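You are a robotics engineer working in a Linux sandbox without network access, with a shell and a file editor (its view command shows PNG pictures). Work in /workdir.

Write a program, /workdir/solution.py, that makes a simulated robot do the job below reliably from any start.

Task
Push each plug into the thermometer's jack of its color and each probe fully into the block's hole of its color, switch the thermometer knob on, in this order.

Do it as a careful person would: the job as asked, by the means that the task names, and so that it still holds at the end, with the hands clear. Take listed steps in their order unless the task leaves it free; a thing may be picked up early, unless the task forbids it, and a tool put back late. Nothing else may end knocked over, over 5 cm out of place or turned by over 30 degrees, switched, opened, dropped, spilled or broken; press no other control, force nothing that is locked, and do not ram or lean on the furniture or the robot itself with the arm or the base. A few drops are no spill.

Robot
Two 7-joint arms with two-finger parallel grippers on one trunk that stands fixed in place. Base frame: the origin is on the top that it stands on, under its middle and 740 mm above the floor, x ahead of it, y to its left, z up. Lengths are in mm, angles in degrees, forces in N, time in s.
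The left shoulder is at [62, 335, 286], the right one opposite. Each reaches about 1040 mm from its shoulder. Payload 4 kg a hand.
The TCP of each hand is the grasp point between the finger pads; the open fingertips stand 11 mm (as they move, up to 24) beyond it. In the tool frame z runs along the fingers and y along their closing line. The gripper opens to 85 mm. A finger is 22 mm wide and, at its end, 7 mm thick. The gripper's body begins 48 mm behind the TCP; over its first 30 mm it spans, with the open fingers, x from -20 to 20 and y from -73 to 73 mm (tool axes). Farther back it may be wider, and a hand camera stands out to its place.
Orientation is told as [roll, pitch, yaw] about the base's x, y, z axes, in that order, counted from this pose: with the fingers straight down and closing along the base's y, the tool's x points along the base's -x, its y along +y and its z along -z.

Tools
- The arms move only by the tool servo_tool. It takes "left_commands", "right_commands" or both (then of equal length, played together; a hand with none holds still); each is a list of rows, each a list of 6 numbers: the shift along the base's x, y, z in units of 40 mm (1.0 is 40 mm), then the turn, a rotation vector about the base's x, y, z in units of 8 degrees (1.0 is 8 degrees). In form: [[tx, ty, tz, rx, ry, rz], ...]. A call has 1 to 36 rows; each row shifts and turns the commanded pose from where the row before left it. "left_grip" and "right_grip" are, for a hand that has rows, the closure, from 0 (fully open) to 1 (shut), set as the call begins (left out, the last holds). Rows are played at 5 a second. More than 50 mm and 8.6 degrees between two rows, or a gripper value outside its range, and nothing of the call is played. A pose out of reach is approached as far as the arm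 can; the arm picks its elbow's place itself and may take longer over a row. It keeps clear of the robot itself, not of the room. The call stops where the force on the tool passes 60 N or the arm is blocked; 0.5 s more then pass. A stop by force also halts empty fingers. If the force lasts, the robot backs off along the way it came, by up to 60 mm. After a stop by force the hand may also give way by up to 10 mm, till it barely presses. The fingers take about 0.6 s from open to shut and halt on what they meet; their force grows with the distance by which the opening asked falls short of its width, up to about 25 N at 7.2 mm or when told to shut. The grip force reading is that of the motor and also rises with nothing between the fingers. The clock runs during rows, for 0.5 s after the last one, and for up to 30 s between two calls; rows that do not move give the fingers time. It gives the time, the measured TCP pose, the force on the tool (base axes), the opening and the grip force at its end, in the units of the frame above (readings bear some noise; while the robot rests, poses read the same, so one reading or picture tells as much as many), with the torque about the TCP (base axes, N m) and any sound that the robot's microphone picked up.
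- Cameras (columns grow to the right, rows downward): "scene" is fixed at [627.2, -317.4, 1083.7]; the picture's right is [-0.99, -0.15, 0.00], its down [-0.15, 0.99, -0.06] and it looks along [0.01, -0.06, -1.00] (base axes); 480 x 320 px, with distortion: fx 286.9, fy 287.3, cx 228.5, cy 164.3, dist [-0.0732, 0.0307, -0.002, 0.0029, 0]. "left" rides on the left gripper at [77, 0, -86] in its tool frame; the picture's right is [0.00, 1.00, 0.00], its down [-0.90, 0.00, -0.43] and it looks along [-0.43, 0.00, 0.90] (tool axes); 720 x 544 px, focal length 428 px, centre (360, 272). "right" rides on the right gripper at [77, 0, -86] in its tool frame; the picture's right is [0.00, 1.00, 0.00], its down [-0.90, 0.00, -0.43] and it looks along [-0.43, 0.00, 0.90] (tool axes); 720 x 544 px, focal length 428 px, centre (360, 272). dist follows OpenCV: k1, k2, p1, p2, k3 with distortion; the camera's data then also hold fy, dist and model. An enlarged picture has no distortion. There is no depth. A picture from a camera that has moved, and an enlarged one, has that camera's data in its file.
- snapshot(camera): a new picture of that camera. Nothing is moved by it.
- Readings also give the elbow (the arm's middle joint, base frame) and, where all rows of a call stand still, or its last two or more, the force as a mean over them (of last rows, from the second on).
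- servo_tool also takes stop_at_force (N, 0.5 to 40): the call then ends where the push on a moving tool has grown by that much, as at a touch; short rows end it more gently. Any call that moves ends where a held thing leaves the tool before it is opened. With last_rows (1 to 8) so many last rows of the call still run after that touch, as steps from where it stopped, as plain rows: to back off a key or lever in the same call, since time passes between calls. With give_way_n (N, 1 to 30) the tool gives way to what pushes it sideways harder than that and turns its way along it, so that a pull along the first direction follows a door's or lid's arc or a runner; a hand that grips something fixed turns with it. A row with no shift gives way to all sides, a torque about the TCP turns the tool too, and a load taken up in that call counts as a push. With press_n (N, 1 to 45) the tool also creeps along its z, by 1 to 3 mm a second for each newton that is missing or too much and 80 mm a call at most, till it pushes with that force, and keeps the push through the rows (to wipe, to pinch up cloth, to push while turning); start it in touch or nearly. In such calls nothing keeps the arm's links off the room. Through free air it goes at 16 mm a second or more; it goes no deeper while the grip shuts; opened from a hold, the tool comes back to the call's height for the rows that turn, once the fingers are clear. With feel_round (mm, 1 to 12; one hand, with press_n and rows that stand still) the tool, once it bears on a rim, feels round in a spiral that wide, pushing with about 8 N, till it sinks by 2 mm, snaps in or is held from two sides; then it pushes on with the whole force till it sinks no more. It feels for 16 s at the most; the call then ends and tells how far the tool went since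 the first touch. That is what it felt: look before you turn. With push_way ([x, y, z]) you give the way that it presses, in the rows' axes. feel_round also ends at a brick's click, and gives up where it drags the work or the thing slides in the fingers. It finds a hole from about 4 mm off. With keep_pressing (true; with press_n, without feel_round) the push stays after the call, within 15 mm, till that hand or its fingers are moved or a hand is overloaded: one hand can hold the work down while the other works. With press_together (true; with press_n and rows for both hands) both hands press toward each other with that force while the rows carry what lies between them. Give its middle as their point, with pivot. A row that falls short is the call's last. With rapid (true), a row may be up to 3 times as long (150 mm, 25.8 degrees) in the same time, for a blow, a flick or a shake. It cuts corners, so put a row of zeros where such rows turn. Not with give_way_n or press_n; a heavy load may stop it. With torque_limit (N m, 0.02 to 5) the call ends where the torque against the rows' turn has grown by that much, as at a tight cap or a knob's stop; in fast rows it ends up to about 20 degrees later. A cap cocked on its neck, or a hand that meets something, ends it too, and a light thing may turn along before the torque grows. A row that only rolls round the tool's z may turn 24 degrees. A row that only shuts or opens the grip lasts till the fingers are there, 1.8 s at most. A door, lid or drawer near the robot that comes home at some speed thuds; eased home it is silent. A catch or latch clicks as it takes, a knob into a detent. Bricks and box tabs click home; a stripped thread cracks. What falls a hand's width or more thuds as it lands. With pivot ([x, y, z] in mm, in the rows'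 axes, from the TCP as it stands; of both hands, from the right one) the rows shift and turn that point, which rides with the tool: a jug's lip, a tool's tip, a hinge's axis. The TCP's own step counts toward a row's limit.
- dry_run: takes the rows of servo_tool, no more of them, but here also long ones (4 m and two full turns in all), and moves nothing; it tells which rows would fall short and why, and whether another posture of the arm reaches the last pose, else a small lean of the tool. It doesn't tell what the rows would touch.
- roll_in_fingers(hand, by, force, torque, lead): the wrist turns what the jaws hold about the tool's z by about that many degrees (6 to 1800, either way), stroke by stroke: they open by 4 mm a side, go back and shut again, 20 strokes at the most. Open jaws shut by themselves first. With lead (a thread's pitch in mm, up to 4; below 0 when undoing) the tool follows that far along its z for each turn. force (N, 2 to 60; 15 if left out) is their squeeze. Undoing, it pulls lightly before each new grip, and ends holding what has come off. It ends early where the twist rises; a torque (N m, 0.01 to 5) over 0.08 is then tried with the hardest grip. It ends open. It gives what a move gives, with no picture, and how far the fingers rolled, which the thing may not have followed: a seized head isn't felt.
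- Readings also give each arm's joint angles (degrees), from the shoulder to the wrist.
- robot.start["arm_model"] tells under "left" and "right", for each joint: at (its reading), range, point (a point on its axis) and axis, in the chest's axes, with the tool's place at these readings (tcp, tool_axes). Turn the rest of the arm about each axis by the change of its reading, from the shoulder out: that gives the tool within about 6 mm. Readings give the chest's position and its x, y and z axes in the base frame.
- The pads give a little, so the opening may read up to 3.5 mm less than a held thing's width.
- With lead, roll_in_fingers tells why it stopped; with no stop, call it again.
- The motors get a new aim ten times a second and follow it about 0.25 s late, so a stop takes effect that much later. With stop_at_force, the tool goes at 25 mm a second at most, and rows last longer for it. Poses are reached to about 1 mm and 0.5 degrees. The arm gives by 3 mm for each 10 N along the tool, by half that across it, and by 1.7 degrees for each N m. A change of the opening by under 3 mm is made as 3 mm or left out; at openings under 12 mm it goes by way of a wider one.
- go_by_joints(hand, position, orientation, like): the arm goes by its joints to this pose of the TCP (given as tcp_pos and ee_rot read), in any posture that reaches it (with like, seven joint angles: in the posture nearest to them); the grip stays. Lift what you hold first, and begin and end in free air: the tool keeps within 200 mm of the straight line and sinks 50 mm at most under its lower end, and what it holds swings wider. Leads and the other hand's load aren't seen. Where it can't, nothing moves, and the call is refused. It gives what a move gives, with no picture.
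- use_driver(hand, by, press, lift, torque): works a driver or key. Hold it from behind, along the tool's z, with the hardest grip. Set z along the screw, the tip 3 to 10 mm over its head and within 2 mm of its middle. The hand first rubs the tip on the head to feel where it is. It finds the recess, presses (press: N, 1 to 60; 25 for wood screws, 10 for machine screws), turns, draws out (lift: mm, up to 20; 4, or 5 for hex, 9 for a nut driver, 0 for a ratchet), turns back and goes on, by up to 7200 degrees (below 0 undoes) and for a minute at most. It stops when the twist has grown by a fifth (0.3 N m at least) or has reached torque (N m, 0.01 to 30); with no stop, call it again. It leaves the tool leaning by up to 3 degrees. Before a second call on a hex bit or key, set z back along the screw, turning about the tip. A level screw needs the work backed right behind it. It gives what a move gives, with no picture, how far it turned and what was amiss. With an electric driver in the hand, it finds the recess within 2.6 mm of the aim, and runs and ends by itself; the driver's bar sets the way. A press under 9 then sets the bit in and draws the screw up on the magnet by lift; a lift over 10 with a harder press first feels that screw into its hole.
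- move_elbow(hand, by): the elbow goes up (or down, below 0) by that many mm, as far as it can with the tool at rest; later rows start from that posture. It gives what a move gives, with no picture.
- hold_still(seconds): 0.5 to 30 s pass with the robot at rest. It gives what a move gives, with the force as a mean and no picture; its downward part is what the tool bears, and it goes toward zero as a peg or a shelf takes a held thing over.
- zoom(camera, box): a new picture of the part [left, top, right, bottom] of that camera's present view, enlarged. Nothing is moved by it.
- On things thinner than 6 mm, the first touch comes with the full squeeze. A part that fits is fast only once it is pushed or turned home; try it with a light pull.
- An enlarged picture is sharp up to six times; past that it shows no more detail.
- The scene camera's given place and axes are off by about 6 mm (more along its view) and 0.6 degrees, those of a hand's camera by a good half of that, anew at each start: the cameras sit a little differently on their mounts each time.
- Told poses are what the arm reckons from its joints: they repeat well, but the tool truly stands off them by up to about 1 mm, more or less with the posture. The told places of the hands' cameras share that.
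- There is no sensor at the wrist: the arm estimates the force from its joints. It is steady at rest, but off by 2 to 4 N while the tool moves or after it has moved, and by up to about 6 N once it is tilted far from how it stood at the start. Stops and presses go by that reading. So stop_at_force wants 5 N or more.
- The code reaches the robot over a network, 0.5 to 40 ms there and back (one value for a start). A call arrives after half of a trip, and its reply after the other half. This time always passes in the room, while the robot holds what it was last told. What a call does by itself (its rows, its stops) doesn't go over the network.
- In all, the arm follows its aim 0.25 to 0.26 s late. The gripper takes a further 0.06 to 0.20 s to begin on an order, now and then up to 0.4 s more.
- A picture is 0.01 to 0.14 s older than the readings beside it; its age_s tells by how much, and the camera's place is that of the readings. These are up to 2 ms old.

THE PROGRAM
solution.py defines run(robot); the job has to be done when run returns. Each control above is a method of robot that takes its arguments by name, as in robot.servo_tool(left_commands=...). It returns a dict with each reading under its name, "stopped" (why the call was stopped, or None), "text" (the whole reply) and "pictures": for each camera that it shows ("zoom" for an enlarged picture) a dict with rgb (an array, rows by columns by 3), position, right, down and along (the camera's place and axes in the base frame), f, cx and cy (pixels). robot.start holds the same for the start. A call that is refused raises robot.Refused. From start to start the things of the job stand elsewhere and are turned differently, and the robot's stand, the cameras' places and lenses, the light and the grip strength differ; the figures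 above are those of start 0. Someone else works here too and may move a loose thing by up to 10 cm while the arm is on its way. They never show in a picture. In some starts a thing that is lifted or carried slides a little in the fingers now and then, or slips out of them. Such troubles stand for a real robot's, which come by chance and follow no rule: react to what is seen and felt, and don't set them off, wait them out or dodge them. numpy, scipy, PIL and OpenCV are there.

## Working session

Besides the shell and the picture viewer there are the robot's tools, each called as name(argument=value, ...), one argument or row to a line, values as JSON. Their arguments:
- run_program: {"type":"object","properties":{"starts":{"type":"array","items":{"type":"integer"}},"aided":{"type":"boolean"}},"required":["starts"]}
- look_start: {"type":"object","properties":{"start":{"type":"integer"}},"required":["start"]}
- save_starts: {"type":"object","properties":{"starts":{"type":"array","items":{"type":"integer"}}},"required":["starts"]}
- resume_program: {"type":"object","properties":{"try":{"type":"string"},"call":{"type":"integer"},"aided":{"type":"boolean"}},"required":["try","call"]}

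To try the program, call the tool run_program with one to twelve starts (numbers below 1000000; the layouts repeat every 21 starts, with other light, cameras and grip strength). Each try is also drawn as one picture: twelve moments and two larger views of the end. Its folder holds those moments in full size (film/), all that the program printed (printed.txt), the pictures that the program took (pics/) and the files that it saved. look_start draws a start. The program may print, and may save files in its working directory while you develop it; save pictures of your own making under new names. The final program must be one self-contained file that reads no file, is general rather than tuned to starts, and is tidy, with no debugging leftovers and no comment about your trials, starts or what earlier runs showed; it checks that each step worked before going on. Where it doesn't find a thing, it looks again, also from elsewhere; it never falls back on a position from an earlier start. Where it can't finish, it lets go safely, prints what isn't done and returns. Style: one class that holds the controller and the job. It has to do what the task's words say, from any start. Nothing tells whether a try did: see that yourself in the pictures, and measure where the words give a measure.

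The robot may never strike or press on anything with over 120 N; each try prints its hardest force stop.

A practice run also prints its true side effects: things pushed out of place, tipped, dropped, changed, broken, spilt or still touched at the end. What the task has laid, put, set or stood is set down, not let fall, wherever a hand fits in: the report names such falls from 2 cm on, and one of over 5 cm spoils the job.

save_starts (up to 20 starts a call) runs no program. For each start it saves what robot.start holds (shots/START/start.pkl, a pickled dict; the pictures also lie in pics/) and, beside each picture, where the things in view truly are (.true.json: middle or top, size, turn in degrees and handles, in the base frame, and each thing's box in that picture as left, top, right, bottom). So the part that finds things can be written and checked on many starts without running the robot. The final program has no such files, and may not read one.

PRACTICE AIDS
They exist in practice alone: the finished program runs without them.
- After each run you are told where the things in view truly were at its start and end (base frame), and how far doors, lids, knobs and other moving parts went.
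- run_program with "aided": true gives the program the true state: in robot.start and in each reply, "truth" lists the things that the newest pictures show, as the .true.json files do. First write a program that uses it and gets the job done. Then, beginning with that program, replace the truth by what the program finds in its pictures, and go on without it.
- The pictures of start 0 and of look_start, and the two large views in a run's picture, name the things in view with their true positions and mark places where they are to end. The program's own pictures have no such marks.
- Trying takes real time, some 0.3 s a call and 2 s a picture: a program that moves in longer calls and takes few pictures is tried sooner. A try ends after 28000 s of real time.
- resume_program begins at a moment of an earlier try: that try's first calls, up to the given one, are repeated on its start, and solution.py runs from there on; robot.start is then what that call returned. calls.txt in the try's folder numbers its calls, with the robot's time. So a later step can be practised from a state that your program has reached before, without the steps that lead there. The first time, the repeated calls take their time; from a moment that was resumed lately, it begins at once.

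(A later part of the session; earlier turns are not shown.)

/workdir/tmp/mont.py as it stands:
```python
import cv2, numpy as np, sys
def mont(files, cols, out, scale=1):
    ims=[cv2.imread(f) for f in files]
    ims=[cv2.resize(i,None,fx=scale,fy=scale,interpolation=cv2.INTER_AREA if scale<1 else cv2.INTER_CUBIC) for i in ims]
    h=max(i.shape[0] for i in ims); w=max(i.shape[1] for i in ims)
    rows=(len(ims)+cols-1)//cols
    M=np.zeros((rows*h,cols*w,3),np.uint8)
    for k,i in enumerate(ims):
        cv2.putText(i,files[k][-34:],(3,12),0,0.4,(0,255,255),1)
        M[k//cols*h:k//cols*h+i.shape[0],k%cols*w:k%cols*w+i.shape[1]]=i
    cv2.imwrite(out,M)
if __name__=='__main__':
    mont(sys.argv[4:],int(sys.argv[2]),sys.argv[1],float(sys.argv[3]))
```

run_program(
  starts=[0],
  aided=true,
)

```text
start 0: the program ran to its end; ended at 9 s after 10 calls; force stops 0; side effects: none; picture: runs/003_start0/film.png
truly, at the start (base frame, mm): red lead middle [872.0, -500.0, 2.0]; red plug middle [793.0, -599.0, 6.0], turned -49.0 degrees; red probe middle [738.0, -589.0, 7.0], turned -49.0 degrees; yellow lead middle [829.0, -430.0, 2.0]; yellow plug middle [749.0, -528.0, 6.0], turned -48.0 degrees; yellow probe middle [695.0, -518.0, 7.0], turned -48.0 degrees; green lead middle [477.0, -141.0, 2.0]; green plug middle [405.0, -246.0, 6.0], turned -44.0 degrees; green probe middle [351.0, -240.0, 7.0], turned -44.0 degrees; blue lead middle [939.0, -522.0, 2.0]; blue plug middle [893.0, -640.0, 6.0], turned -31.0 degrees; blue probe middle [838.0, -647.0, 7.0], turned -31.0 degrees; purple lead middle [573.0, -187.0, 2.0]; purple plug middle [492.0, -285.0, 6.0], turned -49.0 degrees; purple probe middle [438.0, -275.0, 7.0], turned -49.0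 degrees; thermometer knob middle [666.0, -441.0, 43.0], turned to 0.0 degrees (shut 0.0, open 90.0)
truly, at the end (base frame, mm): red lead middle [872.0, -500.0, 2.0]; red plug middle [793.0, -599.0, 6.0], turned -49.0 degrees; red probe middle [738.0, -589.0, 7.0], turned -49.0 degrees; yellow lead middle [829.0, -430.0, 2.0]; yellow plug middle [749.0, -528.0, 6.0], turned -48.0 degrees; yellow probe middle [695.0, -518.0, 7.0], turned -48.0 degrees; green lead middle [477.0, -141.0, 2.0]; green plug middle [405.0, -246.0, 6.0], turned -44.0 degrees; green probe middle [351.0, -240.0, 7.0], turned -44.0 degrees; blue lead middle [939.0, -522.0, 2.0]; blue plug middle [893.0, -640.0, 6.0], turned -31.0 degrees; blue probe middle [838.0, -647.0, 7.0], turned -31.0 degrees; purple lead middle [573.0, -187.0, 2.0]; purple plug middle [492.0, -285.0, 6.0], turned -49.0 degrees; purple probe middle [438.0, -275.0, 7.0], turned -49.0 degrees; thermometer knob middle [666.0, -441.0, 43.0], turned to 0.0 degrees (shut 0.0, open 90.0)
truly, parts that move: thermometer knob turns from 0 (shut) to 90 (open) degrees: 0 at the start, 0 to 0 on the way, 0 at the end
0], 'yaw': -48.0, 'tilt': 90, 'foot_top_z': [0.0, 12.0]}, {'name': 'yellow probe', 'centre': [695.0, -518.0, 7.0], 'size': [14.0, 14.0, 120.0], 'yaw': -48.0, 'tilt': 90, 'foot_top_z': [-1.0, 15.0]}, {'name': 'green lead', 'centre': [477.0, -141.0, 2.0], 'corners': [[391.0, -198.0, 7.0], [422.0, -228.0, 6.0], [546.0, -90.0, 2.0], [521.0, -68.0, 2.0]], 'top_z': 7.0}, {'name': 'green plug', 'centre': [405.0, -246.0, 6.0], 'size': [12.0, 12.0, 52.0], 'yaw': -44.0, 'tilt': 90, 'foot_top_z': [0.0, 12.0]}, {'name': 'green probe', 'centre': [351.0, -240.0, 7.0], 'size': [14.0, 14.0, 120.0], 'yaw': -44.0, 'tilt': 90, 'foot_top_z':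 [-1.0, 15.0]}, {'name': 'blue lead', 'centre': [939.0, -522.0, 2.0], 'corners': [[868.0, -597.0, 7.0], [905.0, -619.0, 6.0], [996.0, -456.0, 2.0], [972.0, -440.0, 2.0]], 'top_z': 7.0}, {'name': 'blue plug', 'centre': [893.0, -640.0, 6.0], 'size': [12.0, 12.0, 52.0], 'yaw': -31.0, 'tilt': 90, 'foot_top_z': [0.0, 12.0]}, {'name': 'blue probe', 'centre': [838.0, -647.0, 7.0], 'size': [14.0, 14.0, 120.0], 'yaw': -31.0, 'tilt': 90, 'foot_top_z': [-1.0, 15.0]}, {'name': 'purple lead', 'centre': [573.0, -187.0, 2.0], 'corners': [[510.0, -269.0, 6.0], [649.0, -144.0, 2.0], [627.0, -119.0, 2.0], [482.0, -237.0, 7.0]], 'top_z': 7.0}, {'name': 'purple plug', 'centre': [492.0, -285.0, 6.0], 'size': [12.0, 12.0, 52.0], 'yaw': -49.0, 'tilt': 90, 'foot_top_z': [0.0, 12.0]}, {'name': 'purple probe', 'centre': [438.0, -275.0, 7.0], 'size': [14.0, 14.0, 120.0], 'yaw': -49.0, 'tilt': 90, 'foot_top_z': [-1.0, 15.0]}, {'name': 'thermometer knob', 'centre': [666.0, -441.0, 43.0], 'moves': 'turns', 'axis': [0.0, 0.0, -1.0], 'pivot': [666.0, -441.0, 34.0], 'now': 0.0, 'shut_open': [0.0, 90.0]}]
move 5 0.45 None [600.3, -399.8, 170.7] [-0.1, -0.1, 47.6] [2.2, 38.7, 17.3, 77.9, -11.9, 65.0, -115.9] []
3.00 times; it has an f, cx and cy of its own {'position': array([ 548.3, -456.3,  256.5]), 'right': array([-0.7386,  0.6741, -0.0027]), 'down': array([0.6065, 0.6662, 0.4339]), 'along': array([ 0.2943,  0.3189, -0.901 ]), 'f': 1284.3, 'cx': 360.0, 'cy': 368.0, 'age_s': 0.104} (544, 720, 3)
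move 8 1.02 None [439.8, -280.6, 89.8] [0.0, 0.0, 48.1] [18.2, 28.8, 15.0, 116.5, -12.2, 36.2, -127.1] []
move 4 0.61 None [440.0, -279.0, 199.1] [0.0, 0.1, 48.1] [22.2, 17.5, 19.0, 107.9, -6.7, 55.7, -132.2] []
right hand would fall short: row 1 (row 1: joint 4 at its end (1 is at the shoulder); short by 184.0 mm and 0.0 degrees; no clear posture reaches the last pose from here)
```

```bash
cd /workdir; ls -R runs/003_start0; cut -c1-700 runs/003_start0/printed.txt | head -60; cat runs/003_start0/calls.txt
```

```text
runs/003_start0:
calls.txt
film
film.png
pics
printed.txt
solution.py

runs/003_start0/film:
00_0s.png
01_0s.png
02_0s.png
03_6s.png
04_6s.png
05_6s.png
06_6s.png
07_6s.png
08_6s.png
09_9s.png
10_9s.png
11_9s.png

runs/003_start0/pics:
000_left.json
000_left.png
000_right.json
000_right.png
000_scene.json
000_scene.png
002_right.json
002_right.png
004_right.json
004_right.png
005_zoom.json
005_zoom.png
008_right.json
008_right.png
011_zoom.json
011_zoom.png
/workdir/runs/003_start0 ['.link', 'solution.py', 'printed.txt', 'pics'] True ['Refused', 'start']
[{'name': 'red lead', 'centre': [872.0, -500.0, 2.0], 'corners': [[811.0, -583.0, 6.0], [946.0, -455.0, 2.0], [925.0, -434.0, 2.0], [782.0, -551.0, 7.0]], 'top_z': 7.0}, {'name': 'red plug', 'centre': [793.0, -599.0, 6.0], 'size': [12.0, 12.0, 52.0], 'yaw': -49.0, 'tilt': 90, 'foot_top_z': [-1.0, 13.0]}, {'name': 'red probe', 'centre': [738.0, -589.0, 7.0], 'size': [14.0, 14.0, 120.0], 'yaw': -49.0, 'tilt': 90, 'foot_top_z': [-1.0, 15.0]}, {'name': 'yellow lead', 'centre': [829.0, -430.0, 2.0], 'corners': [[767.0, -512.0, 6.0], [904.0, -385.0, 2.0], [882.0, -360.0, 2.0], [738.0, -480.0, 7.0]], 'top_z': 7.0}, {'name': 'yellow plug', 'centre': [749.0, -528.0, 6.0], 'size': [12.0, 12.0, 52.0], 
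move 7 0.67 None [520.2, -449.6, 248.9] [0.1, 0.3, 48.3] [-2.3, 25.8, 18.7, 84.9, -8.2, 70.9, -109.7] []
t: 2.0
left_tcp_pos: [459.6, 5.2, 356.9]
left_ee_rot: [0.1, 0.1, -0.1]
left_force: [0.0, 0.1, -0.1]
left_torque: [-0.01, 0.0, 0.0]
left_grip_width: 85.1
left_gripper_force: 0.1
left_joint angles: [21.4, 32.6, -36.1, 58.4, 18.6, 94.2, 128.4]
left_elbow: [271.0, 254.1, 642.1]
right_tcp_pos: [520.2, -449.6, 248.9]
right_ee_rot: [0.1, 0.3, 48.3]
right_force: [0.9, -0.4, 2.3]
right_torque: [0.03, 0.21, 0.12]
right_grip_width: 85.1
right_gripper_force: 0.1
right_joint angles: [-2.3, 25.8, 18.7, 84.9, -8.2, 70.9, -109.7]
right_elbow: [244.9, -343.1, 664.2]
right joints allow a turn about the tool's z of: [110.0, -350.0]
chest position: [0.1, 0.1, 285.8]
chest axes: [[1.0, 0.0, 0.0], [0.0, 1.0, 0.0], [0.0, 0.0, 1.0]]
dict_keys(['stopped', 'text', 't', 'left_tcp_pos', 'left_ee_rot', 'left_force', 'left_torque', 'left_grip_width', 'left_gripper_force', 'left_joint angles', 'left_elbow', 'right_tcp_pos', 'right_ee_rot', 'right_force', 'right_torque', 'right_grip_width', 'right_gripper_force', 'right_joint angles', 'right_elbow', "right joints allow a turn about the tool's z of", 'chest position', 'chest axes', 'truth', 'pictures'])
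taken
dict_keys(['stopped', 'text', 'taken', 'truth', 'pictures'])
[{'name': 'red lead', 'centre': [872.0, -500.0, 2.0], 'corners': [[811.0, -583.0, 6.0], [946.0, -455.0, 2.0], [925.0, -434.0, 2.0], [782.0, -551.0, 7.0]], 'top_z': 7.0}, {'name': 'red plug', 'centre': [793.0, -599.0, 6.0], 'size': [12.0, 12.0, 52.0], 'yaw': -49.0, 'tilt': 90, 'foot_top_z': [-1.0, 13.0]}, {'name': 'red probe', 'centre': [738.0, -589.0, 7.0], 'size': [14.0, 14.0, 120.0], 'yaw': -49.0, 'tilt': 90, 'foot_top_z': [-1.0, 15.0]}, {'name': 'yellow lead', 'centre': [829.0, -430.0, 2.0], 'corners': [[767.0, -512.0, 6.0], [904.0, -385.0, 2.0], [882.0, -360.0, 2.0], [738.0, -480.0, 7.0]], 'top_z': 7.0}, {'name': 'yellow plug', 'centre': [749.0, -528.0, 6.0], 'size': [12.0, 12.0, 52.0], 
move 5 0.45 None [600.3, -399.8, 170.7] [-0.1, -0.1, 47.6] [2.2, 38.7, 17.3, 77.9, -11.9, 65.0, -115.9] []
3.00 times; it has an f, cx and cy of its own {'position': array([ 548.3, -456.3,  256.5]), 'right': array([-0.7386,  0.6741, -0.0027]), 'down': array([0.6065, 0.6662, 0.4339]), 'along': array([ 0.2943,  0.3189, -0.901 ]), 'f': 1284.3, 'cx': 360.0, 'cy': 368.0, 'age_s': 0.104} (544, 720, 3)
move 8 1.02 None [439.8, -280.6, 89.8] [0.0, 0.0, 48.1] [18.2, 28.8, 15.0, 116.5, -12.2, 36.2, -127.1] []
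move 4 0.61 None [440.0, -279.0, 199.1] [0.0, 0.1, 48.1] [22.2, 17.5, 19.0, 107.9, -6.7, 55.7, -132.2] []
right hand would fall short: row 1 (row 1: joint 4 at its end (1 is at the shoulder); short by 184.0 mm and 0.0 degrees; no clear posture reaches the last pose from here)
1 2.0 s servo_tool
2 2.0 s snapshot
3 3.5 s servo_tool
4 3.5 s snapshot
5 3.5 s zoom
6 6.5 s servo_tool
7 6.5 s snapshot
8 8.6 s servo_tool
9 8.6 s dry_run
10 8.6 s zoom
```

View /workdir/runs/003_start0/film.png

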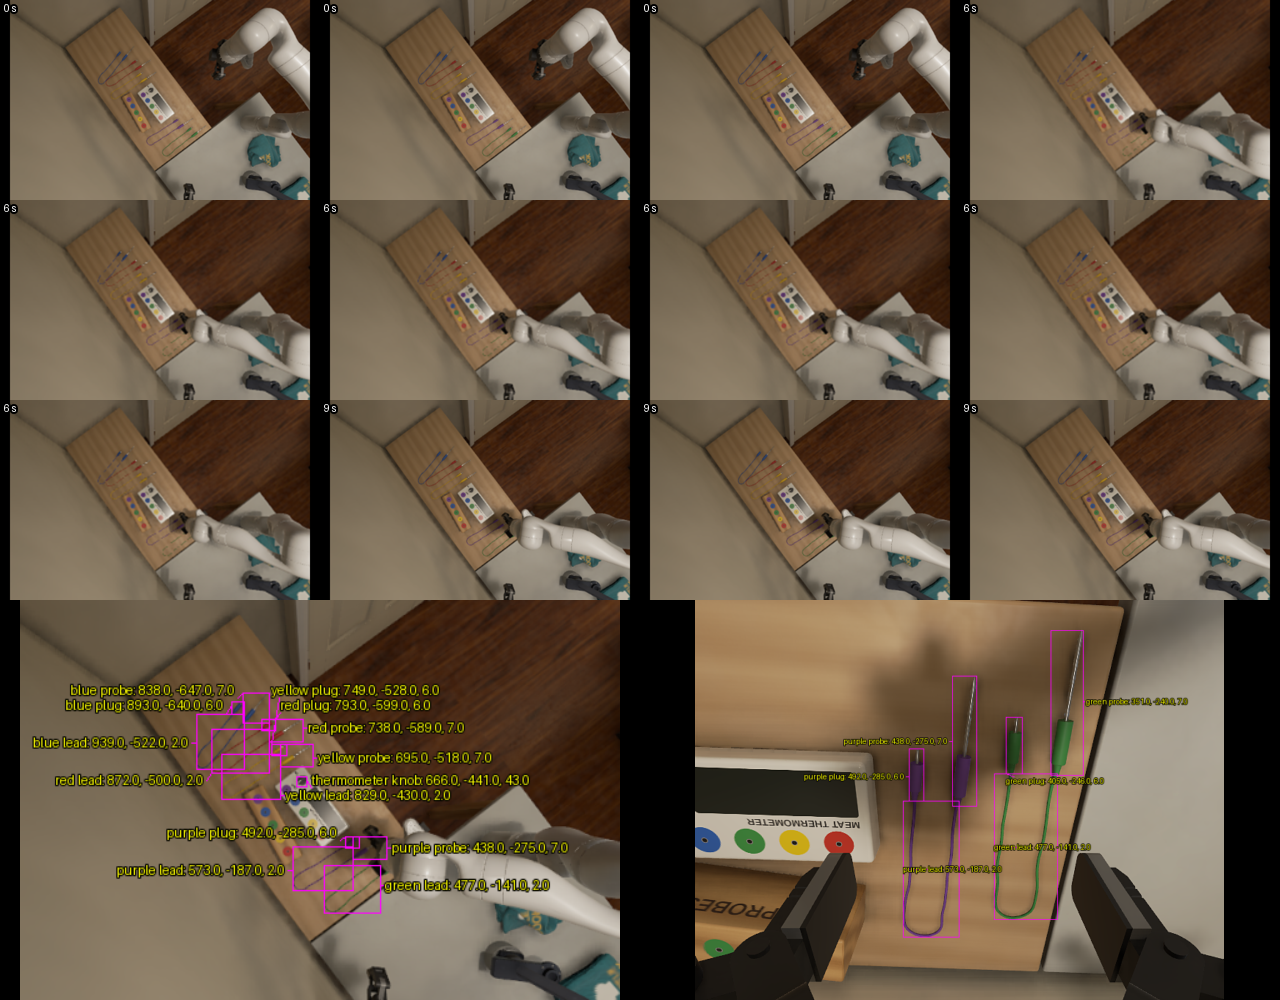

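```bash
cd /workdir; python3 tmp/mont.py tmp/a.png 2 1.2 runs/003_start0/pics/{002_right,004_right,005_zoom,008_right}.png
```

```text
(no output)
```

View /workdir/tmp/a.png

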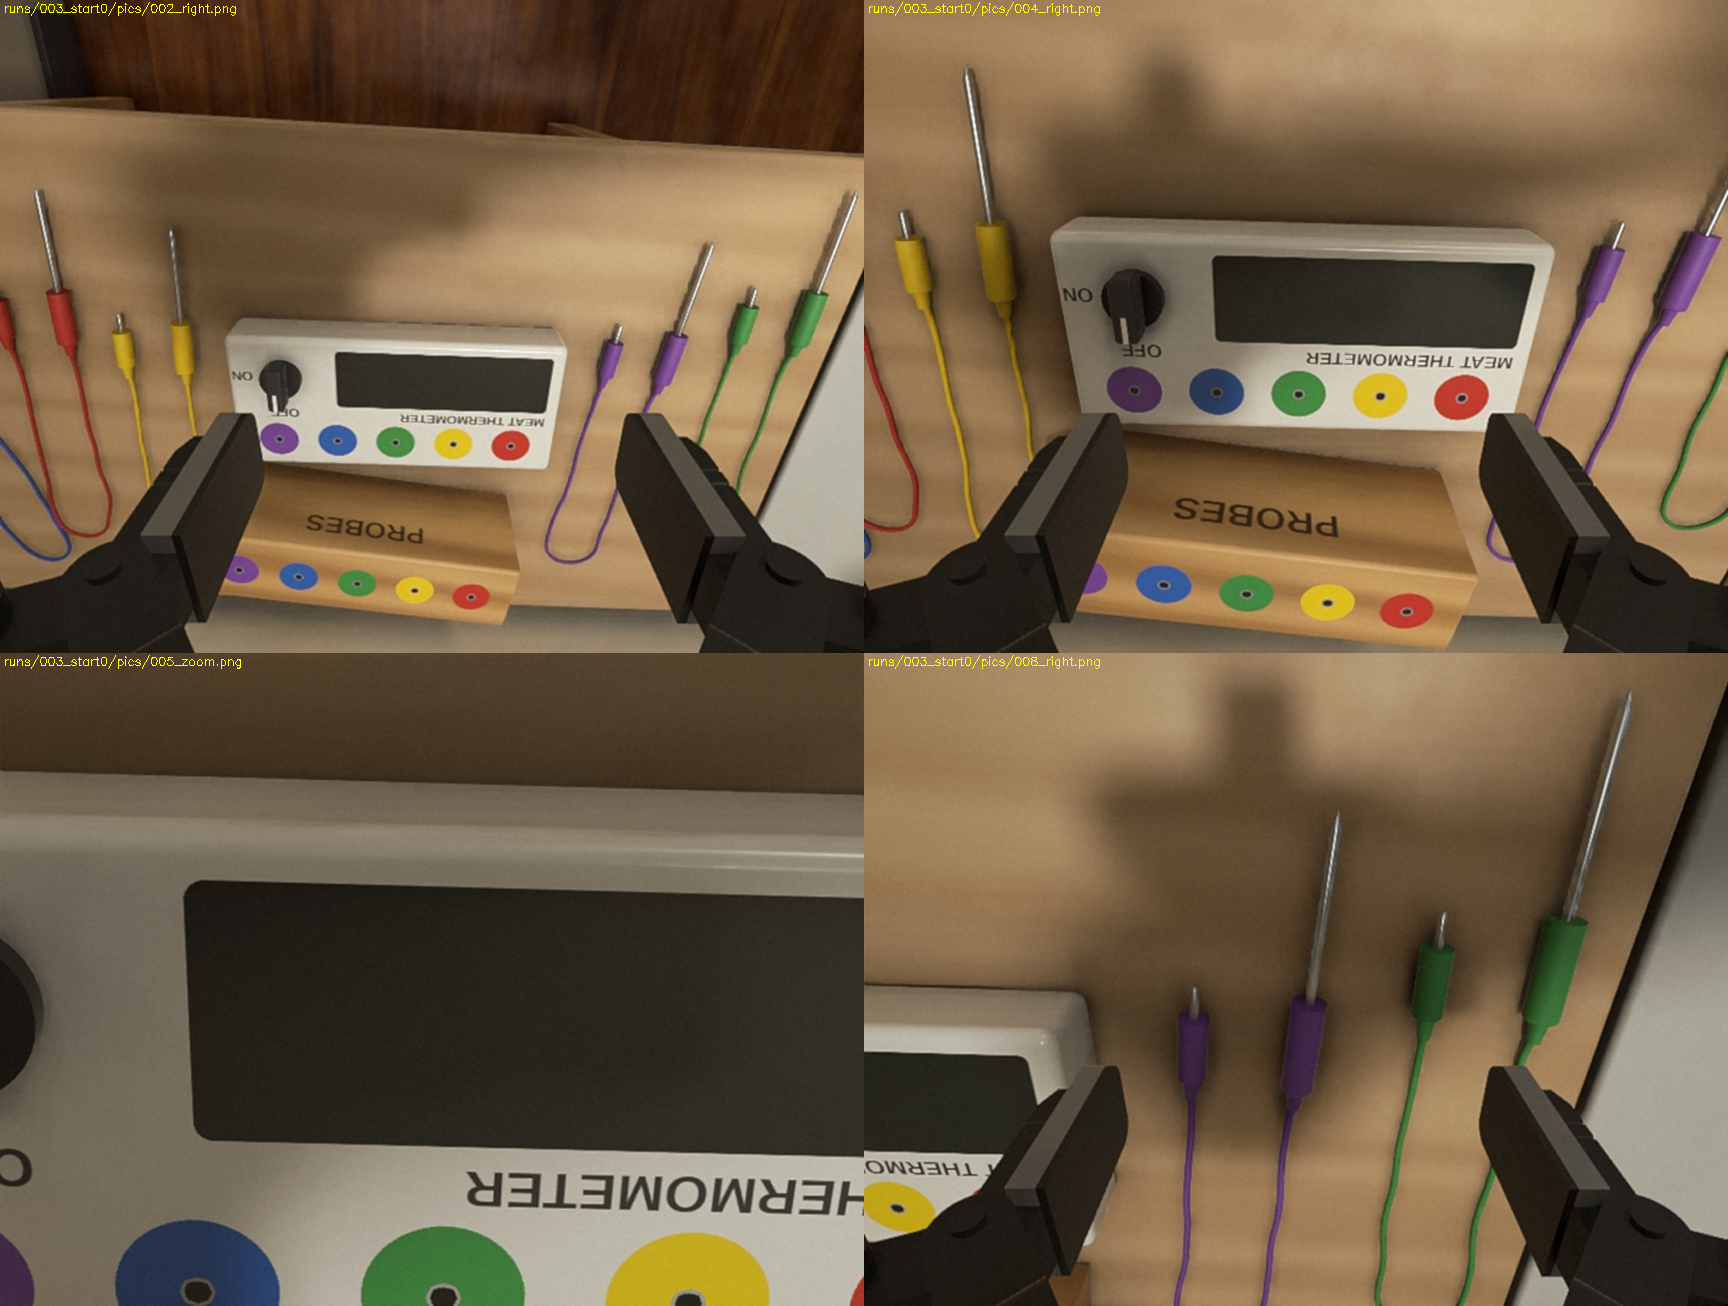

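```bash
cd /workdir; cat > tmp/lib.py <<'E'
import cv2, numpy as np, json
def load(f):
    d=json.load(open(f.replace('.png','.json')))
    d={k:(np.array(v,float) if isinstance(v,list) else v) for k,v in d.items()}
    d['rgb']=cv2.imread(f)[:,:,::-1].copy(); return d
def proj(c,P):
    q=np.asarray(P,float)-c['position']; z=q@c['along']; x=q@c['right']/z; y=q@c['down']/z
    if 'dist' in c:
        k1,k2,p1,p2,k3=c['dist']; r=x*x+y*y; s=1+k1*r+k2*r*r+k3*r**3
        x,y=x*s+2*p1*x*y+p2*(r+2*x*x), y*s+p1*(r+2*y*y)+2*p2*x*y
    return np.stack([c['f']*x+c['cx'],c.get('fy',c['f'])*y+c['cy']],-1)
def ray(c,p):
    d=c['along']+c['right']*(p[0]-c['cx'])/c['f']+c['down']*(p[1]-c['cy'])/c['f']; return d/np.linalg.norm(d)
def onz(c,p,z):
    d=ray(c,p); return c['position']+d*(z-c['position'][2])/d[2]
def tri(obs):
    A=np.zeros((3,3));b=np.zeros(3)
    for c,p in obs:
        d=ray(c,p);M=np.eye(3)-np.outer(d,d);A+=M;b+=M@c['position']
    return np.linalg.solve(A,b)
def ortho(c,cen,yaw,w,h,s,z):
    a=np.radians(yaw);u=np.array([np.cos(a),np.sin(a),0]);v=np.array([-np.sin(a),np.cos(a),0])
    X,Y=np.meshgrid((np.arange(int(w*s))/s-w/2),(h/2-np.arange(int(h*s))/s))
    P=np.array([cen[0],cen[1],z])+X[...,None]*u+Y[...,None]*v
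    m=proj(c,P).astype(np.float32)
    return cv2.remap(c['rgb'],m[...,0],m[...,1],cv2.INTER_CUBIC)
def grid(im,w,h,s,step=10):
    im=im.copy()
    for x in range(-int(w/2)//step*step,int(w/2),step):
        X=int((x+w/2)*s); cv2.line(im,(X,0),(X,8),(255,255,255),1); 
        if x%(step*2)==0: cv2.putText(im,str(x),(X-8,20),0,0.35,(255,255,255),1)
    for y in range(-int(h/2)//step*step,int(h/2),step):
        Y=int((h/2-y)*s); cv2.line(im,(0,Y),(8,Y),(255,255,255),1); cv2.putText(im,str(y),(10,Y+4),0,0.35,(255,255,255),1)
    return im
def save(f,im): cv2.imwrite(f,im[:,:,::-1])
E
python3 - <<'E'
import sys; sys.path.insert(0,'tmp')
from lib import *
np.set_printoptions(precision=1,suppress=True)
a,b,c=[load(f'runs/003_start0/pics/{n}_right.png') for n in('002','004','008')]
A=[(279,439),(337,440.5),(395,442),(453,444),(510.5,446)]
B=[(1134,391),(1216,392),(1298,394),(1380,396.5),(1461,398)]
for p,q in zip(A,B):
    p=np.array(p)/1.2;q=(np.array(q)-[864,0])/1.2
    print(tri([(a,p),(b,q)]),onz(b,q,34))
A=[(299,577),(357,583.5),(414.5,590),(471,597)]
B=[(1164,584.5),(1246,594),(1327,603),(1407,611.5)]
for p,q in zip(A,B):
    p=np.array(p)/1.2;q=(np.array(q)-[864,0])/1.2
    print(tri([(a,p),(b,q)]),onz(b,q,80))
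for p in[(0,108),(860,155),(520,606),(700,611)]: print(onz(a,np.array(p)/1.2,0))
i1=grid(ortho(c,(465,-280),-49,120,160,6,6.5),120,160,6)
i2=grid(ortho(b,(610,-380),-44,240,192,5,34),240,192,5)
save('tmp/a.png',np.hstack([i1,i2]))
E
```

```text
[ 709.5 -405.4   30.5] [ 707.3 -406.3   34. ]
[ 677.9 -376.7   31.7] [ 676.6 -377.6   34. ]
[ 647.9 -346.7   30.4] [ 646.3 -348.4   34. ]
[ 617.  -317.3   31.1] [ 616.1 -318.9   34. ]
[ 586.2 -288.5   31.9] [ 585.9 -290.1   34. ]
[ 745.4 -336.2   86.2] [ 752.6 -332.    80. ]
[ 727.5 -298.5   79. ] [ 726.9 -299.2   80. ]
[ 701.5 -265.2   78.6] [ 700.8 -266.3   80. ]
[ 674.  -233.8   80.2] [ 674.3 -233.4   80. ]
[ 671.9 -669.4    0. ]
[ 296.3 -298.4    0. ]
[ 710.8 -106.8    0. ]
[583.8  16.5   0. ]
```

View /workdir/tmp/a.png

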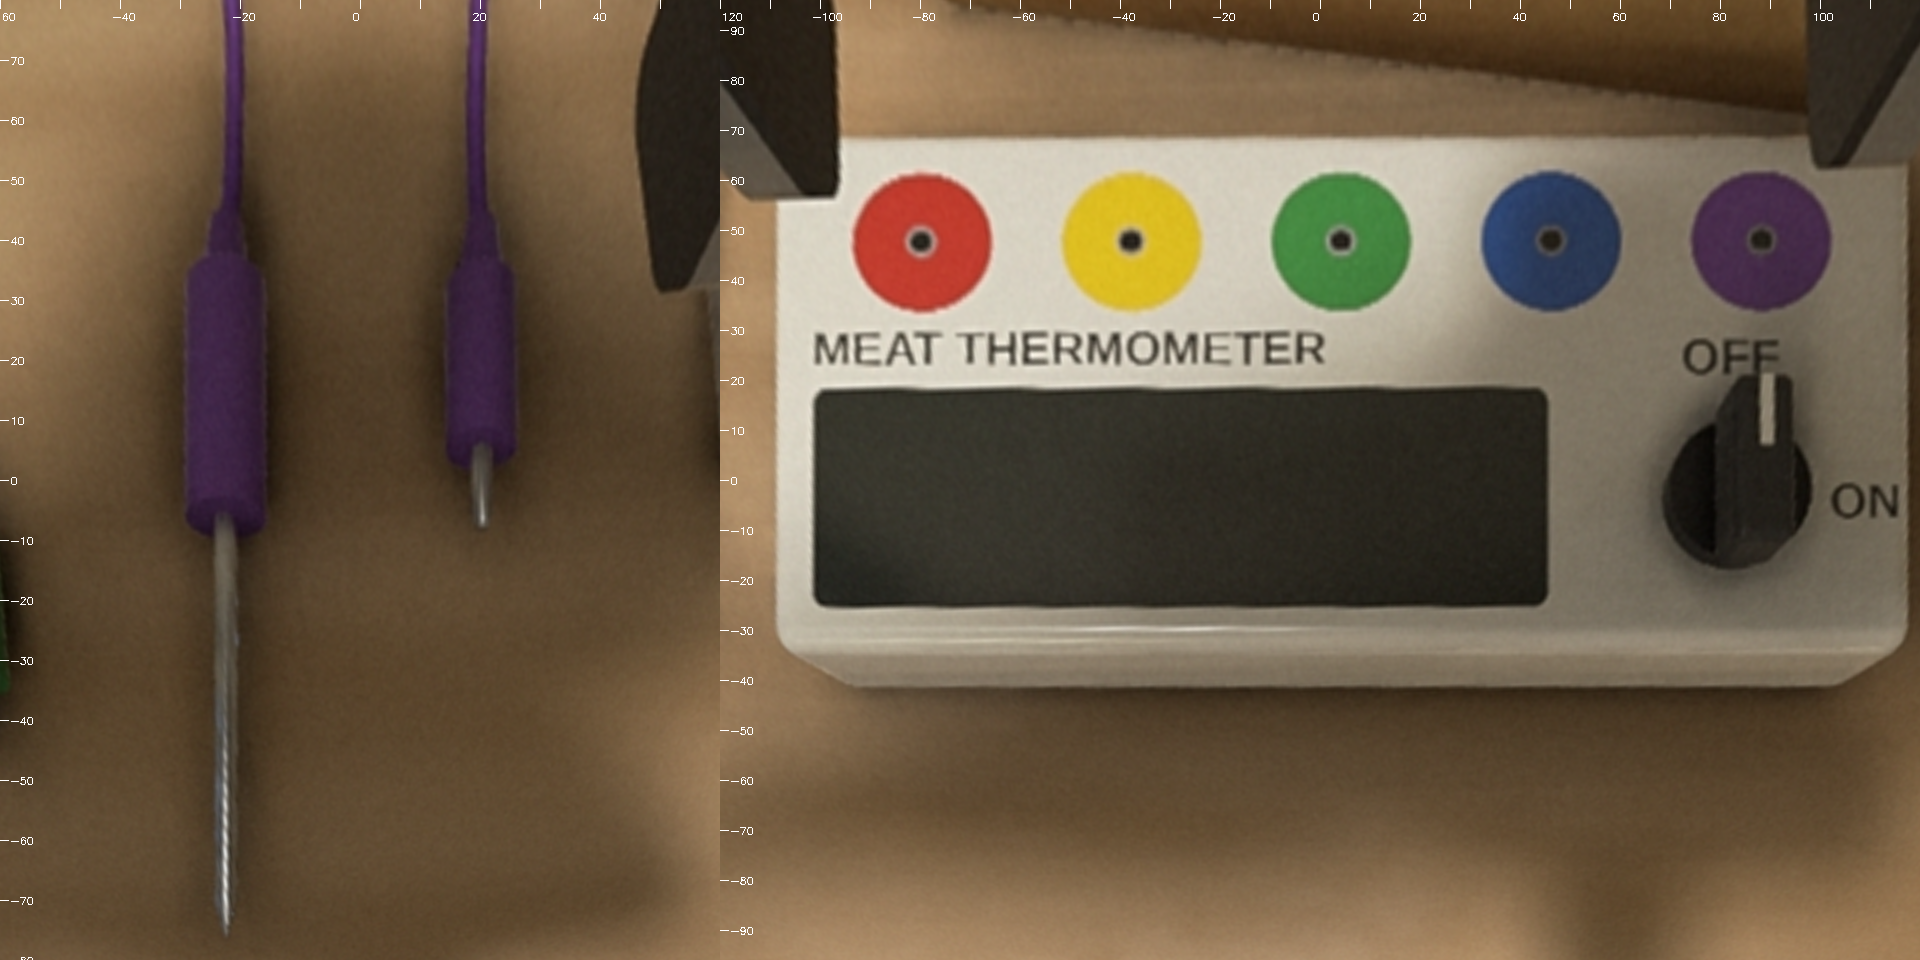

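```bash
cd /workdir; grep -ho '{"name": "probe block[^}]*}' shots/*/pics/*.true.json | head; grep -ho '"name": "[a-z ]*"' shots/*/pics/*.true.json | sort | uniq -c; cat > solution.py <<'E'
import numpy as np, os, sys, time, pickle
from scipy.spatial.transform import Rotation as Rot
np.set_printoptions(precision=2,suppress=True)
R0=np.diag([-1.,1,-1])
def rot_of(e): return Rot.from_euler('xyz',e,degrees=True).as_matrix()@R0
def eul_of(R): return Rot.from_matrix(R@R0).as_euler('xyz',degrees=True)
def run(robot):
    st={'r':robot.start}
    def move(p,R,h='right',step=30,**kw):
        r=st['r']; p0=np.array(r[h+'_tcp_pos']); Ra=rot_of(r[h+'_ee_rot'])
        d=np.array(p)-p0; w=Rot.from_matrix(R@Ra.T).as_rotvec(degrees=True)
        n=int(max(1,np.ceil(np.linalg.norm(d)/step),np.ceil(np.linalg.norm(w)/7)))
        t=time.time()
        r=robot.servo_tool(**{h+'_commands':[list(d/n/40)+list(w/n/8)]*n+[[0]*6]*2},**kw)
        st['r']=r
        print('move',h,n,round(time.time()-t,2),r['stopped'],r[h+'_tcp_pos'],r[h+'_ee_rot'],r[h+'_joint angles'],r[h+'_force'],r[h+'_grip_width'])
        return r
    move([450,-400,250],rot_of([0,0,0]))
    # left camera looks along -y
    z=np.array([0,-1.,0]); x=np.array([0,0,1.]); R=np.stack([x,np.cross(z,x),z],1)
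    R=R@Rot.from_euler('y',25.5,degrees=True).as_matrix()
    move([450,-50,290],R,'left')
    move([450,-400,250],rot_of([0,0,0]),right_grip=0.86)
    robot.snapshot(camera='left')
    robot.snapshot(camera='right')
    move([450,-400,250],rot_of([0,0,90]))
    robot.snapshot(camera='left')
    move([450,-400,250],rot_of([0,0,90]),right_grip=0.6)
    robot.snapshot(camera='left')
    for g in(1,0.86,0.6,0.3):
        move([520,-440,35],rot_of([0,0,45]),right_grip=g)
        r=move([520,-440,5],rot_of([0,0,45]),step=2,stop_at_force=6)
        print(r['text'] if g==1 else '')
        r=robot.hold_still(seconds=1); print(r['right_tcp_pos'],r['right_force']); st['r']=r
        r=robot.servo_tool(right_commands=[[0]*6]*3); print('zero rows',r['right_tcp_pos'],r['right_force']); st['r']=r
    move([520,-440,100],rot_of([0,0,45]))
    for i in range(3):
        r=robot.servo_tool(right_commands=[[0.25,0,0,0,0,0]]); print('10mm',r['right_tcp_pos'],r['right_ee_rot'],r['right_force']); st['r']=r
    for i in range(3):
        r=robot.servo_tool(right_commands=[[0.01,0,0,0,0,0]]); print('0.4mm',r['right_tcp_pos'],r['right_ee_rot'],r['right_force']); st['r']=r
    r=robot.hold_still(seconds=2); print(r['right_tcp_pos'],r['right_ee_rot'],r['right_force']); st['r']=r
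    for i in range(3):
        move([520,-440,100],rot_of([0,0,45]))
E
```

```text
{"name": "probe block", "centre": [693.0, -294.0, 40.0], "size": [230.0, 60.0, 80.0], "yaw": -43.0, "tilt": 0, "foot_top_z": [0.0, 80.0], "box": [0, 220, 198, 457]}
{"name": "probe block", "centre": [693.0, -294.0, 40.0], "size": [230.0, 60.0, 80.0], "yaw": -43.0, "tilt": 0, "foot_top_z": [0.0, 80.0], "box": [613, 347, 720, 484]}
{"name": "probe block", "centre": [693.0, -294.0, 40.0], "size": [230.0, 60.0, 80.0], "yaw": -43.0, "tilt": 0, "foot_top_z": [0.0, 80.0], "box": [175, 125, 266, 183]}
    120 "name": "blue lead"
    120 "name": "blue plug"
    120 "name": "blue probe"
    120 "name": "green lead"
    120 "name": "green plug"
    117 "name": "green probe"
      3 "name": "probe block"
    120 "name": "purple lead"
    120 "name": "purple plug"
    120 "name": "purple probe"
    120 "name": "red lead"
    120 "name": "red plug"
    120 "name": "red probe"
    120 "name": "thermometer knob"
    120 "name": "yellow lead"
    120 "name": "yellow plug"
    120 "name": "yellow probe"
```

run_program(
  starts=[0],
)

```text
start 0: the program ran to its end; ended at 48 s after 36 calls; force stops 0; side effects: none; picture: runs/004_start0/film.png
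truly, at the start (base frame, mm): red lead middle [872.0, -500.0, 2.0]; red plug middle [793.0, -599.0, 6.0], turned -49.0 degrees; red probe middle [738.0, -589.0, 7.0], turned -49.0 degrees; yellow lead middle [829.0, -430.0, 2.0]; yellow plug middle [749.0, -528.0, 6.0], turned -48.0 degrees; yellow probe middle [695.0, -518.0, 7.0], turned -48.0 degrees; green lead middle [477.0, -141.0, 2.0]; green plug middle [405.0, -246.0, 6.0], turned -44.0 degrees; green probe middle [351.0, -240.0, 7.0], turned -44.0 degrees; blue lead middle [939.0, -522.0, 2.0]; blue plug middle [893.0, -640.0, 6.0], turned -31.0 degrees; blue probe middle [838.0, -647.0, 7.0], turned -31.0 degrees; purple lead middle [573.0, -187.0, 2.0]; purple plug middle [492.0, -285.0, 6.0], turned -49.0 degrees; purple probe middle [438.0, -275.0, 7.0], turned -49.0 degrees; thermometer knob middle [666.0, -441.0, 43.0], turned to 0.0 degrees (shut 0.0, open 90.0)
truly, at the end (base frame, mm): red lead middle [872.0, -500.0, 2.0]; red plug middle [793.0, -599.0, 6.0], turned -49.0 degrees; red probe middle [738.0, -589.0, 7.0], turned -49.0 degrees; yellow lead middle [829.0, -430.0, 2.0]; yellow plug middle [749.0, -528.0, 6.0], turned -48.0 degrees; yellow probe middle [695.0, -518.0, 7.0], turned -48.0 degrees; green lead middle [477.0, -141.0, 2.0]; green plug middle [405.0, -246.0, 6.0], turned -44.0 degrees; green probe middle [351.0, -240.0, 7.0], turned -44.0 degrees; blue lead middle [939.0, -522.0, 2.0]; blue plug middle [893.0, -640.0, 6.0], turned -31.0 degrees; blue probe middle [838.0, -647.0, 7.0], turned -31.0 degrees; purple lead middle [573.0, -187.0, 2.0]; purple plug middle [492.0, -285.0, 6.0], turned -49.0 degrees; purple probe middle [438.0, -275.0, 7.0], turned -49.0 degrees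; thermometer knob middle [666.0, -441.0, 43.0], turned to 0.0 degrees (shut 0.0, open 90.0)
truly, parts that move: thermometer knob turns from 0 (shut) to 90 (open) degrees: 0 at the start, 0 to 0 on the way, 0 at the end
] [-1.1, -1.0, 1.9]
move right 1 0.4 None [520.4, -440.3, 34.4] [0.1, -0.1, 45.3] [-3.0, 43.2, 16.5, 101.0, -18.4, 38.5, -104.8] [-0.2, -1.0, 1.8] 12.2
move right 15 0.81 stopped in row 8 (right hand): the force on the tool changed by as much as was asked; the commanded pose now lies on the row's line, as far along as the tool got [520.2, -440.8, 24.5] [0.1, -0.1, 45.3] [-3.3, 44.3, 16.2, 101.2, -18.9, 37.2, -104.4] [-0.2, 0.1, 2.0] 12.2

[520.2, -440.8, 24.5] [-0.3, 0.1, 1.4]
zero rows [520.2, -440.8, 24.5] [-0.3, 0.1, 1.5]
move right 1 0.35 None [519.6, -439.8, 34.7] [-0.3, 0.2, 44.8] [-2.2, 43.1, 17.2, 101.4, -18.5, 38.1, -105.5] [-1.4, 0.6, 0.5] 33.8
move right 15 0.85 stopped in row 8 (right hand): the force on the tool changed by as much as was asked; the commanded pose now lies on the row's line, as far along as the tool got [520.3, -439.8, 23.4] [-0.3, 0.2, 44.8] [-2.5, 44.4, 16.7, 101.5, -19.1, 36.8, -105.0] [-0.5, 0.7, 2.6] 33.8

[520.4, -439.8, 23.5] [-0.7, 0.9, 2.2]
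zero rows [520.4, -439.8, 23.5] [-0.5, 1.0, 2.3]
move right 1 0.36 None [519.2, -440.0, 35.2] [0.1, -0.1, 44.8] [-2.7, 43.0, 17.0, 101.3, -18.9, 38.5, -104.9] [0.3, 1.3, 1.7] 60.0
move right 16 1.07 stopped in row 12 (right hand): the force on the tool changed by as much as was asked; the commanded pose now lies on the row's line, as far along as the tool got [519.3, -439.6, 19.2] [0.1, -0.1, 44.8] [-3.0, 44.8, 16.4, 101.6, -19.8, 36.4, -104.3] [-0.2, 1.8, 2.5] 60.0

[519.5, -439.8, 19.2] [-0.1, 1.5, 2.1]
zero rows [519.5, -439.8, 19.2] [-0.1, 1.4, 2.3]
move right 3 0.67 None [520.3, -439.9, 100.1] [0.1, 0.2, 45.3] [-0.2, 36.7, 20.4, 98.3, -16.2, 48.1, -106.9] [-0.7, 0.0, 1.2] 60.0
10mm [530.2, -439.8, 99.0] [0.2, 0.3, 45.3] [-0.6, -0.2, 0.7]
10mm [540.9, -440.2, 99.8] [0.1, 0.2, 45.3] [-0.8, 0.5, 0.6]
10mm [550.2, -440.1, 99.8] [0.2, 0.2, 45.3] [0.0, 1.2, 0.3]
0.4mm [549.9, -440.1, 99.6] [0.2, 0.2, 45.3] [0.0, 1.2, 0.4]
0.4mm [551.0, -440.1, 99.5] [0.1, 0.2, 45.3] [-0.1, 1.1, 0.1]
0.4mm [550.9, -440.1, 99.4] [0.2, 0.2, 45.3] [-0.1, 1.0, 0.2]
[550.9, -440.2, 99.4] [0.2, 0.2, 45.3] [-0.1, 1.1, 0.1]
move right 2 0.43 None [520.7, -440.0, 100.2] [0.0, 0.1, 45.3] [-0.1, 36.7, 20.7, 98.3, -16.4, 48.0, -106.7] [0.3, 0.0, 0.9] 60.0
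move right 1 0.34 None [519.5, -440.4, 100.2] [-0.3, -0.3, 44.8] [-0.2, 36.4, 20.7, 99.1, -16.8, 47.2, -106.7] [-0.1, -0.2, 0.1] 60.0
move right 1 0.5 None [520.5, -439.3, 99.6] [0.0, 0.1, 44.8] [0.1, 36.8, 20.8, 98.5, -16.6, 47.9, -107.1] [0.1, -0.2, 0.3] 60.0
```

```bash
cd /workdir; cut -c1-400 runs/004_start0/printed.txt | head -40; ls runs/004_start0/pics; python3 tmp/mont.py tmp/a.png 2 1.2 $(ls runs/004_start0/pics/*.png | tail -4)
```

```text
move right 7 0.75 None [449.6, -399.7, 249.8] [-0.1, 0.0, 0.1] [9.8, 15.7, 25.8, 100.4, -7.3, 65.5, -161.7] [0.1, -0.3, 2.4] 85.1
move left 20 0.56 stopped in row 3 (left hand): the arm was blocked (upper arm on something outside); the commanded pose is now the measured one [455.8, -0.8, 352.9] [-4.3, 4.4, 2.4] [19.9, 32.5, -33.1, 58.7, 11.0, 92.5, 129.4] [0.6, 1.1, -0.9] 85.1
move right 1 0.49 None [450.1, -399.9, 250.0] [-0.1, -0.1, 0.1] [9.8, 15.8, 25.8, 100.3, -7.4, 65.5, -161.6] [0.0, 0.3, 2.1] 12.2
move right 13 1.13 None [450.2, -399.8, 249.8] [0.3, 0.1, 89.8] [-2.0, 15.4, 10.6, 99.6, -2.9, 65.5, -76.8] [-1.1, 0.9, 0.5] 12.2
move right 1 0.37 None [450.1, -399.8, 249.8] [-0.2, 0.1, 90.3] [-2.1, 15.0, 10.5, 100.1, -3.0, 64.9, -76.2] [-1.3, 1.8, 0.5] 33.8
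move right 8 0.93 None [519.5, -439.6, 34.8] [0.0, -0.2, 44.8] [-2.3, 43.1, 17.5, 101.3, -19.6, 38.5, -104.4] [0.3, 0.2, 1.3] 0.0
move right 15 1.08 stopped in row 8 (right hand): the force on the tool changed by as much as was asked; the commanded pose now lies on the row's line, as far along as the tool got [519.3, -439.6, 24.2] [0.0, -0.1, 44.8] [-3.2, 44.2, 16.1, 101.5, -19.0, 36.9, -104.9] [-1.3, -1.0, 2.4] 0.0
t: 15.1
left_tcp_pos: [455.8, -0.8, 352.9]
left_ee_rot: [-4.3, 4.4, 2.4]
left_force: [0.8, 1.1, -0.9]
left_torque: [-0.08, 0.17, -0.07]
left_grip_width: 85.1
left_gripper_force: 0.0
left_joint angles: [19.9, 32.5, -33.1, 58.8, 11.0, 92.5, 129.4]
left_elbow: [272.1, 260.0, 643.0]
right_tcp_pos: [519.3, -439.6, 24.2]
right_ee_rot: [0.0, -0.1, 44.8]
right_force: [-1.3, -1.0, 2.4]
right_torque: [0.11, -0.16, 0.26]
right_grip_width: 0.0
right_gripper_force: 19.1
right_joint angles: [-3.2, 44.2, 16.1, 101.5, -19.0, 36.9, -104.9]
right_elbow: [354.0, -352.1, 585.9]
right joints allow a turn about the tool's z of: [110.0, -350.0]
chest position: [0.1, 0.1, 285.8]
chest axes: [[1.0, 0.0, 0.0], [0.0, 1.0, 0.0], [0.0, 0.0, 1.0]]
stops so far: 1
stopped in row 8 (right hand): the force on the tool changed by as much as was asked; the commanded pose now lies on the row's line, as far along as the tool got
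[519.4, -439.6, 24.2] [-1.3, -1.1, 2.0]
zero rows [519.4, -439.6, 24.2] [-1.1, -1.0, 1.9]
move right 1 0.4 None [520.4, -440.3, 34.4] [0.1, -0.1, 45.3] [-3.0, 43.2, 16.5, 101.0, -18.4, 38.5, -104.8] [-0.2, -1.0, 1.8] 12.2
move right 15 0.81 stopped in row 8 (right hand): the force on the tool changed by as much as was asked; the commanded pose now lies on the row's line, as far along as the tool got [520.2, -440.8, 24.5] [0.1, -0.1, 45.3] [-3.3, 44.3, 16.2, 101.2, -18.9, 37.2, -104.4] [-0.2, 0.1, 2.0] 12.2

[520.2, -440.8, 24.5] [-0.3, 0.1, 1.4]
zero rows [520.2, -440.8, 24.5] [-0.3, 0.1, 1.5]
move right 1 0.35 None [519.6, -439.8, 34.7] [-0.3, 0.2, 44.8] [-2.2, 43.1, 17.2, 101.4, -18.5, 38.1, -105.5] [-1.4, 0.6, 0.5] 33.8
move right 15 0.85 stopped in row 8 (right hand): the force on the tool changed by as much as was asked; the commanded pose now lies on the row's line, as far along as the tool got [520.3, -439.8, 23.4] [-0.3, 0.2, 44.8] [-2.5, 44.4, 16.7, 101.5, -19.1, 36.8, -105.0] [-0.5, 0.7, 2.6] 33.8

[520.4, -439.8, 23.5] [-0.7, 0.9, 2.2]
000_left.json
000_left.png
000_right.json
000_right.png
000_scene.json
000_scene.png
005_left.json
005_left.png
006_right.json
006_right.png
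008_left.json
008_left.png
010_left.json
010_left.png
```

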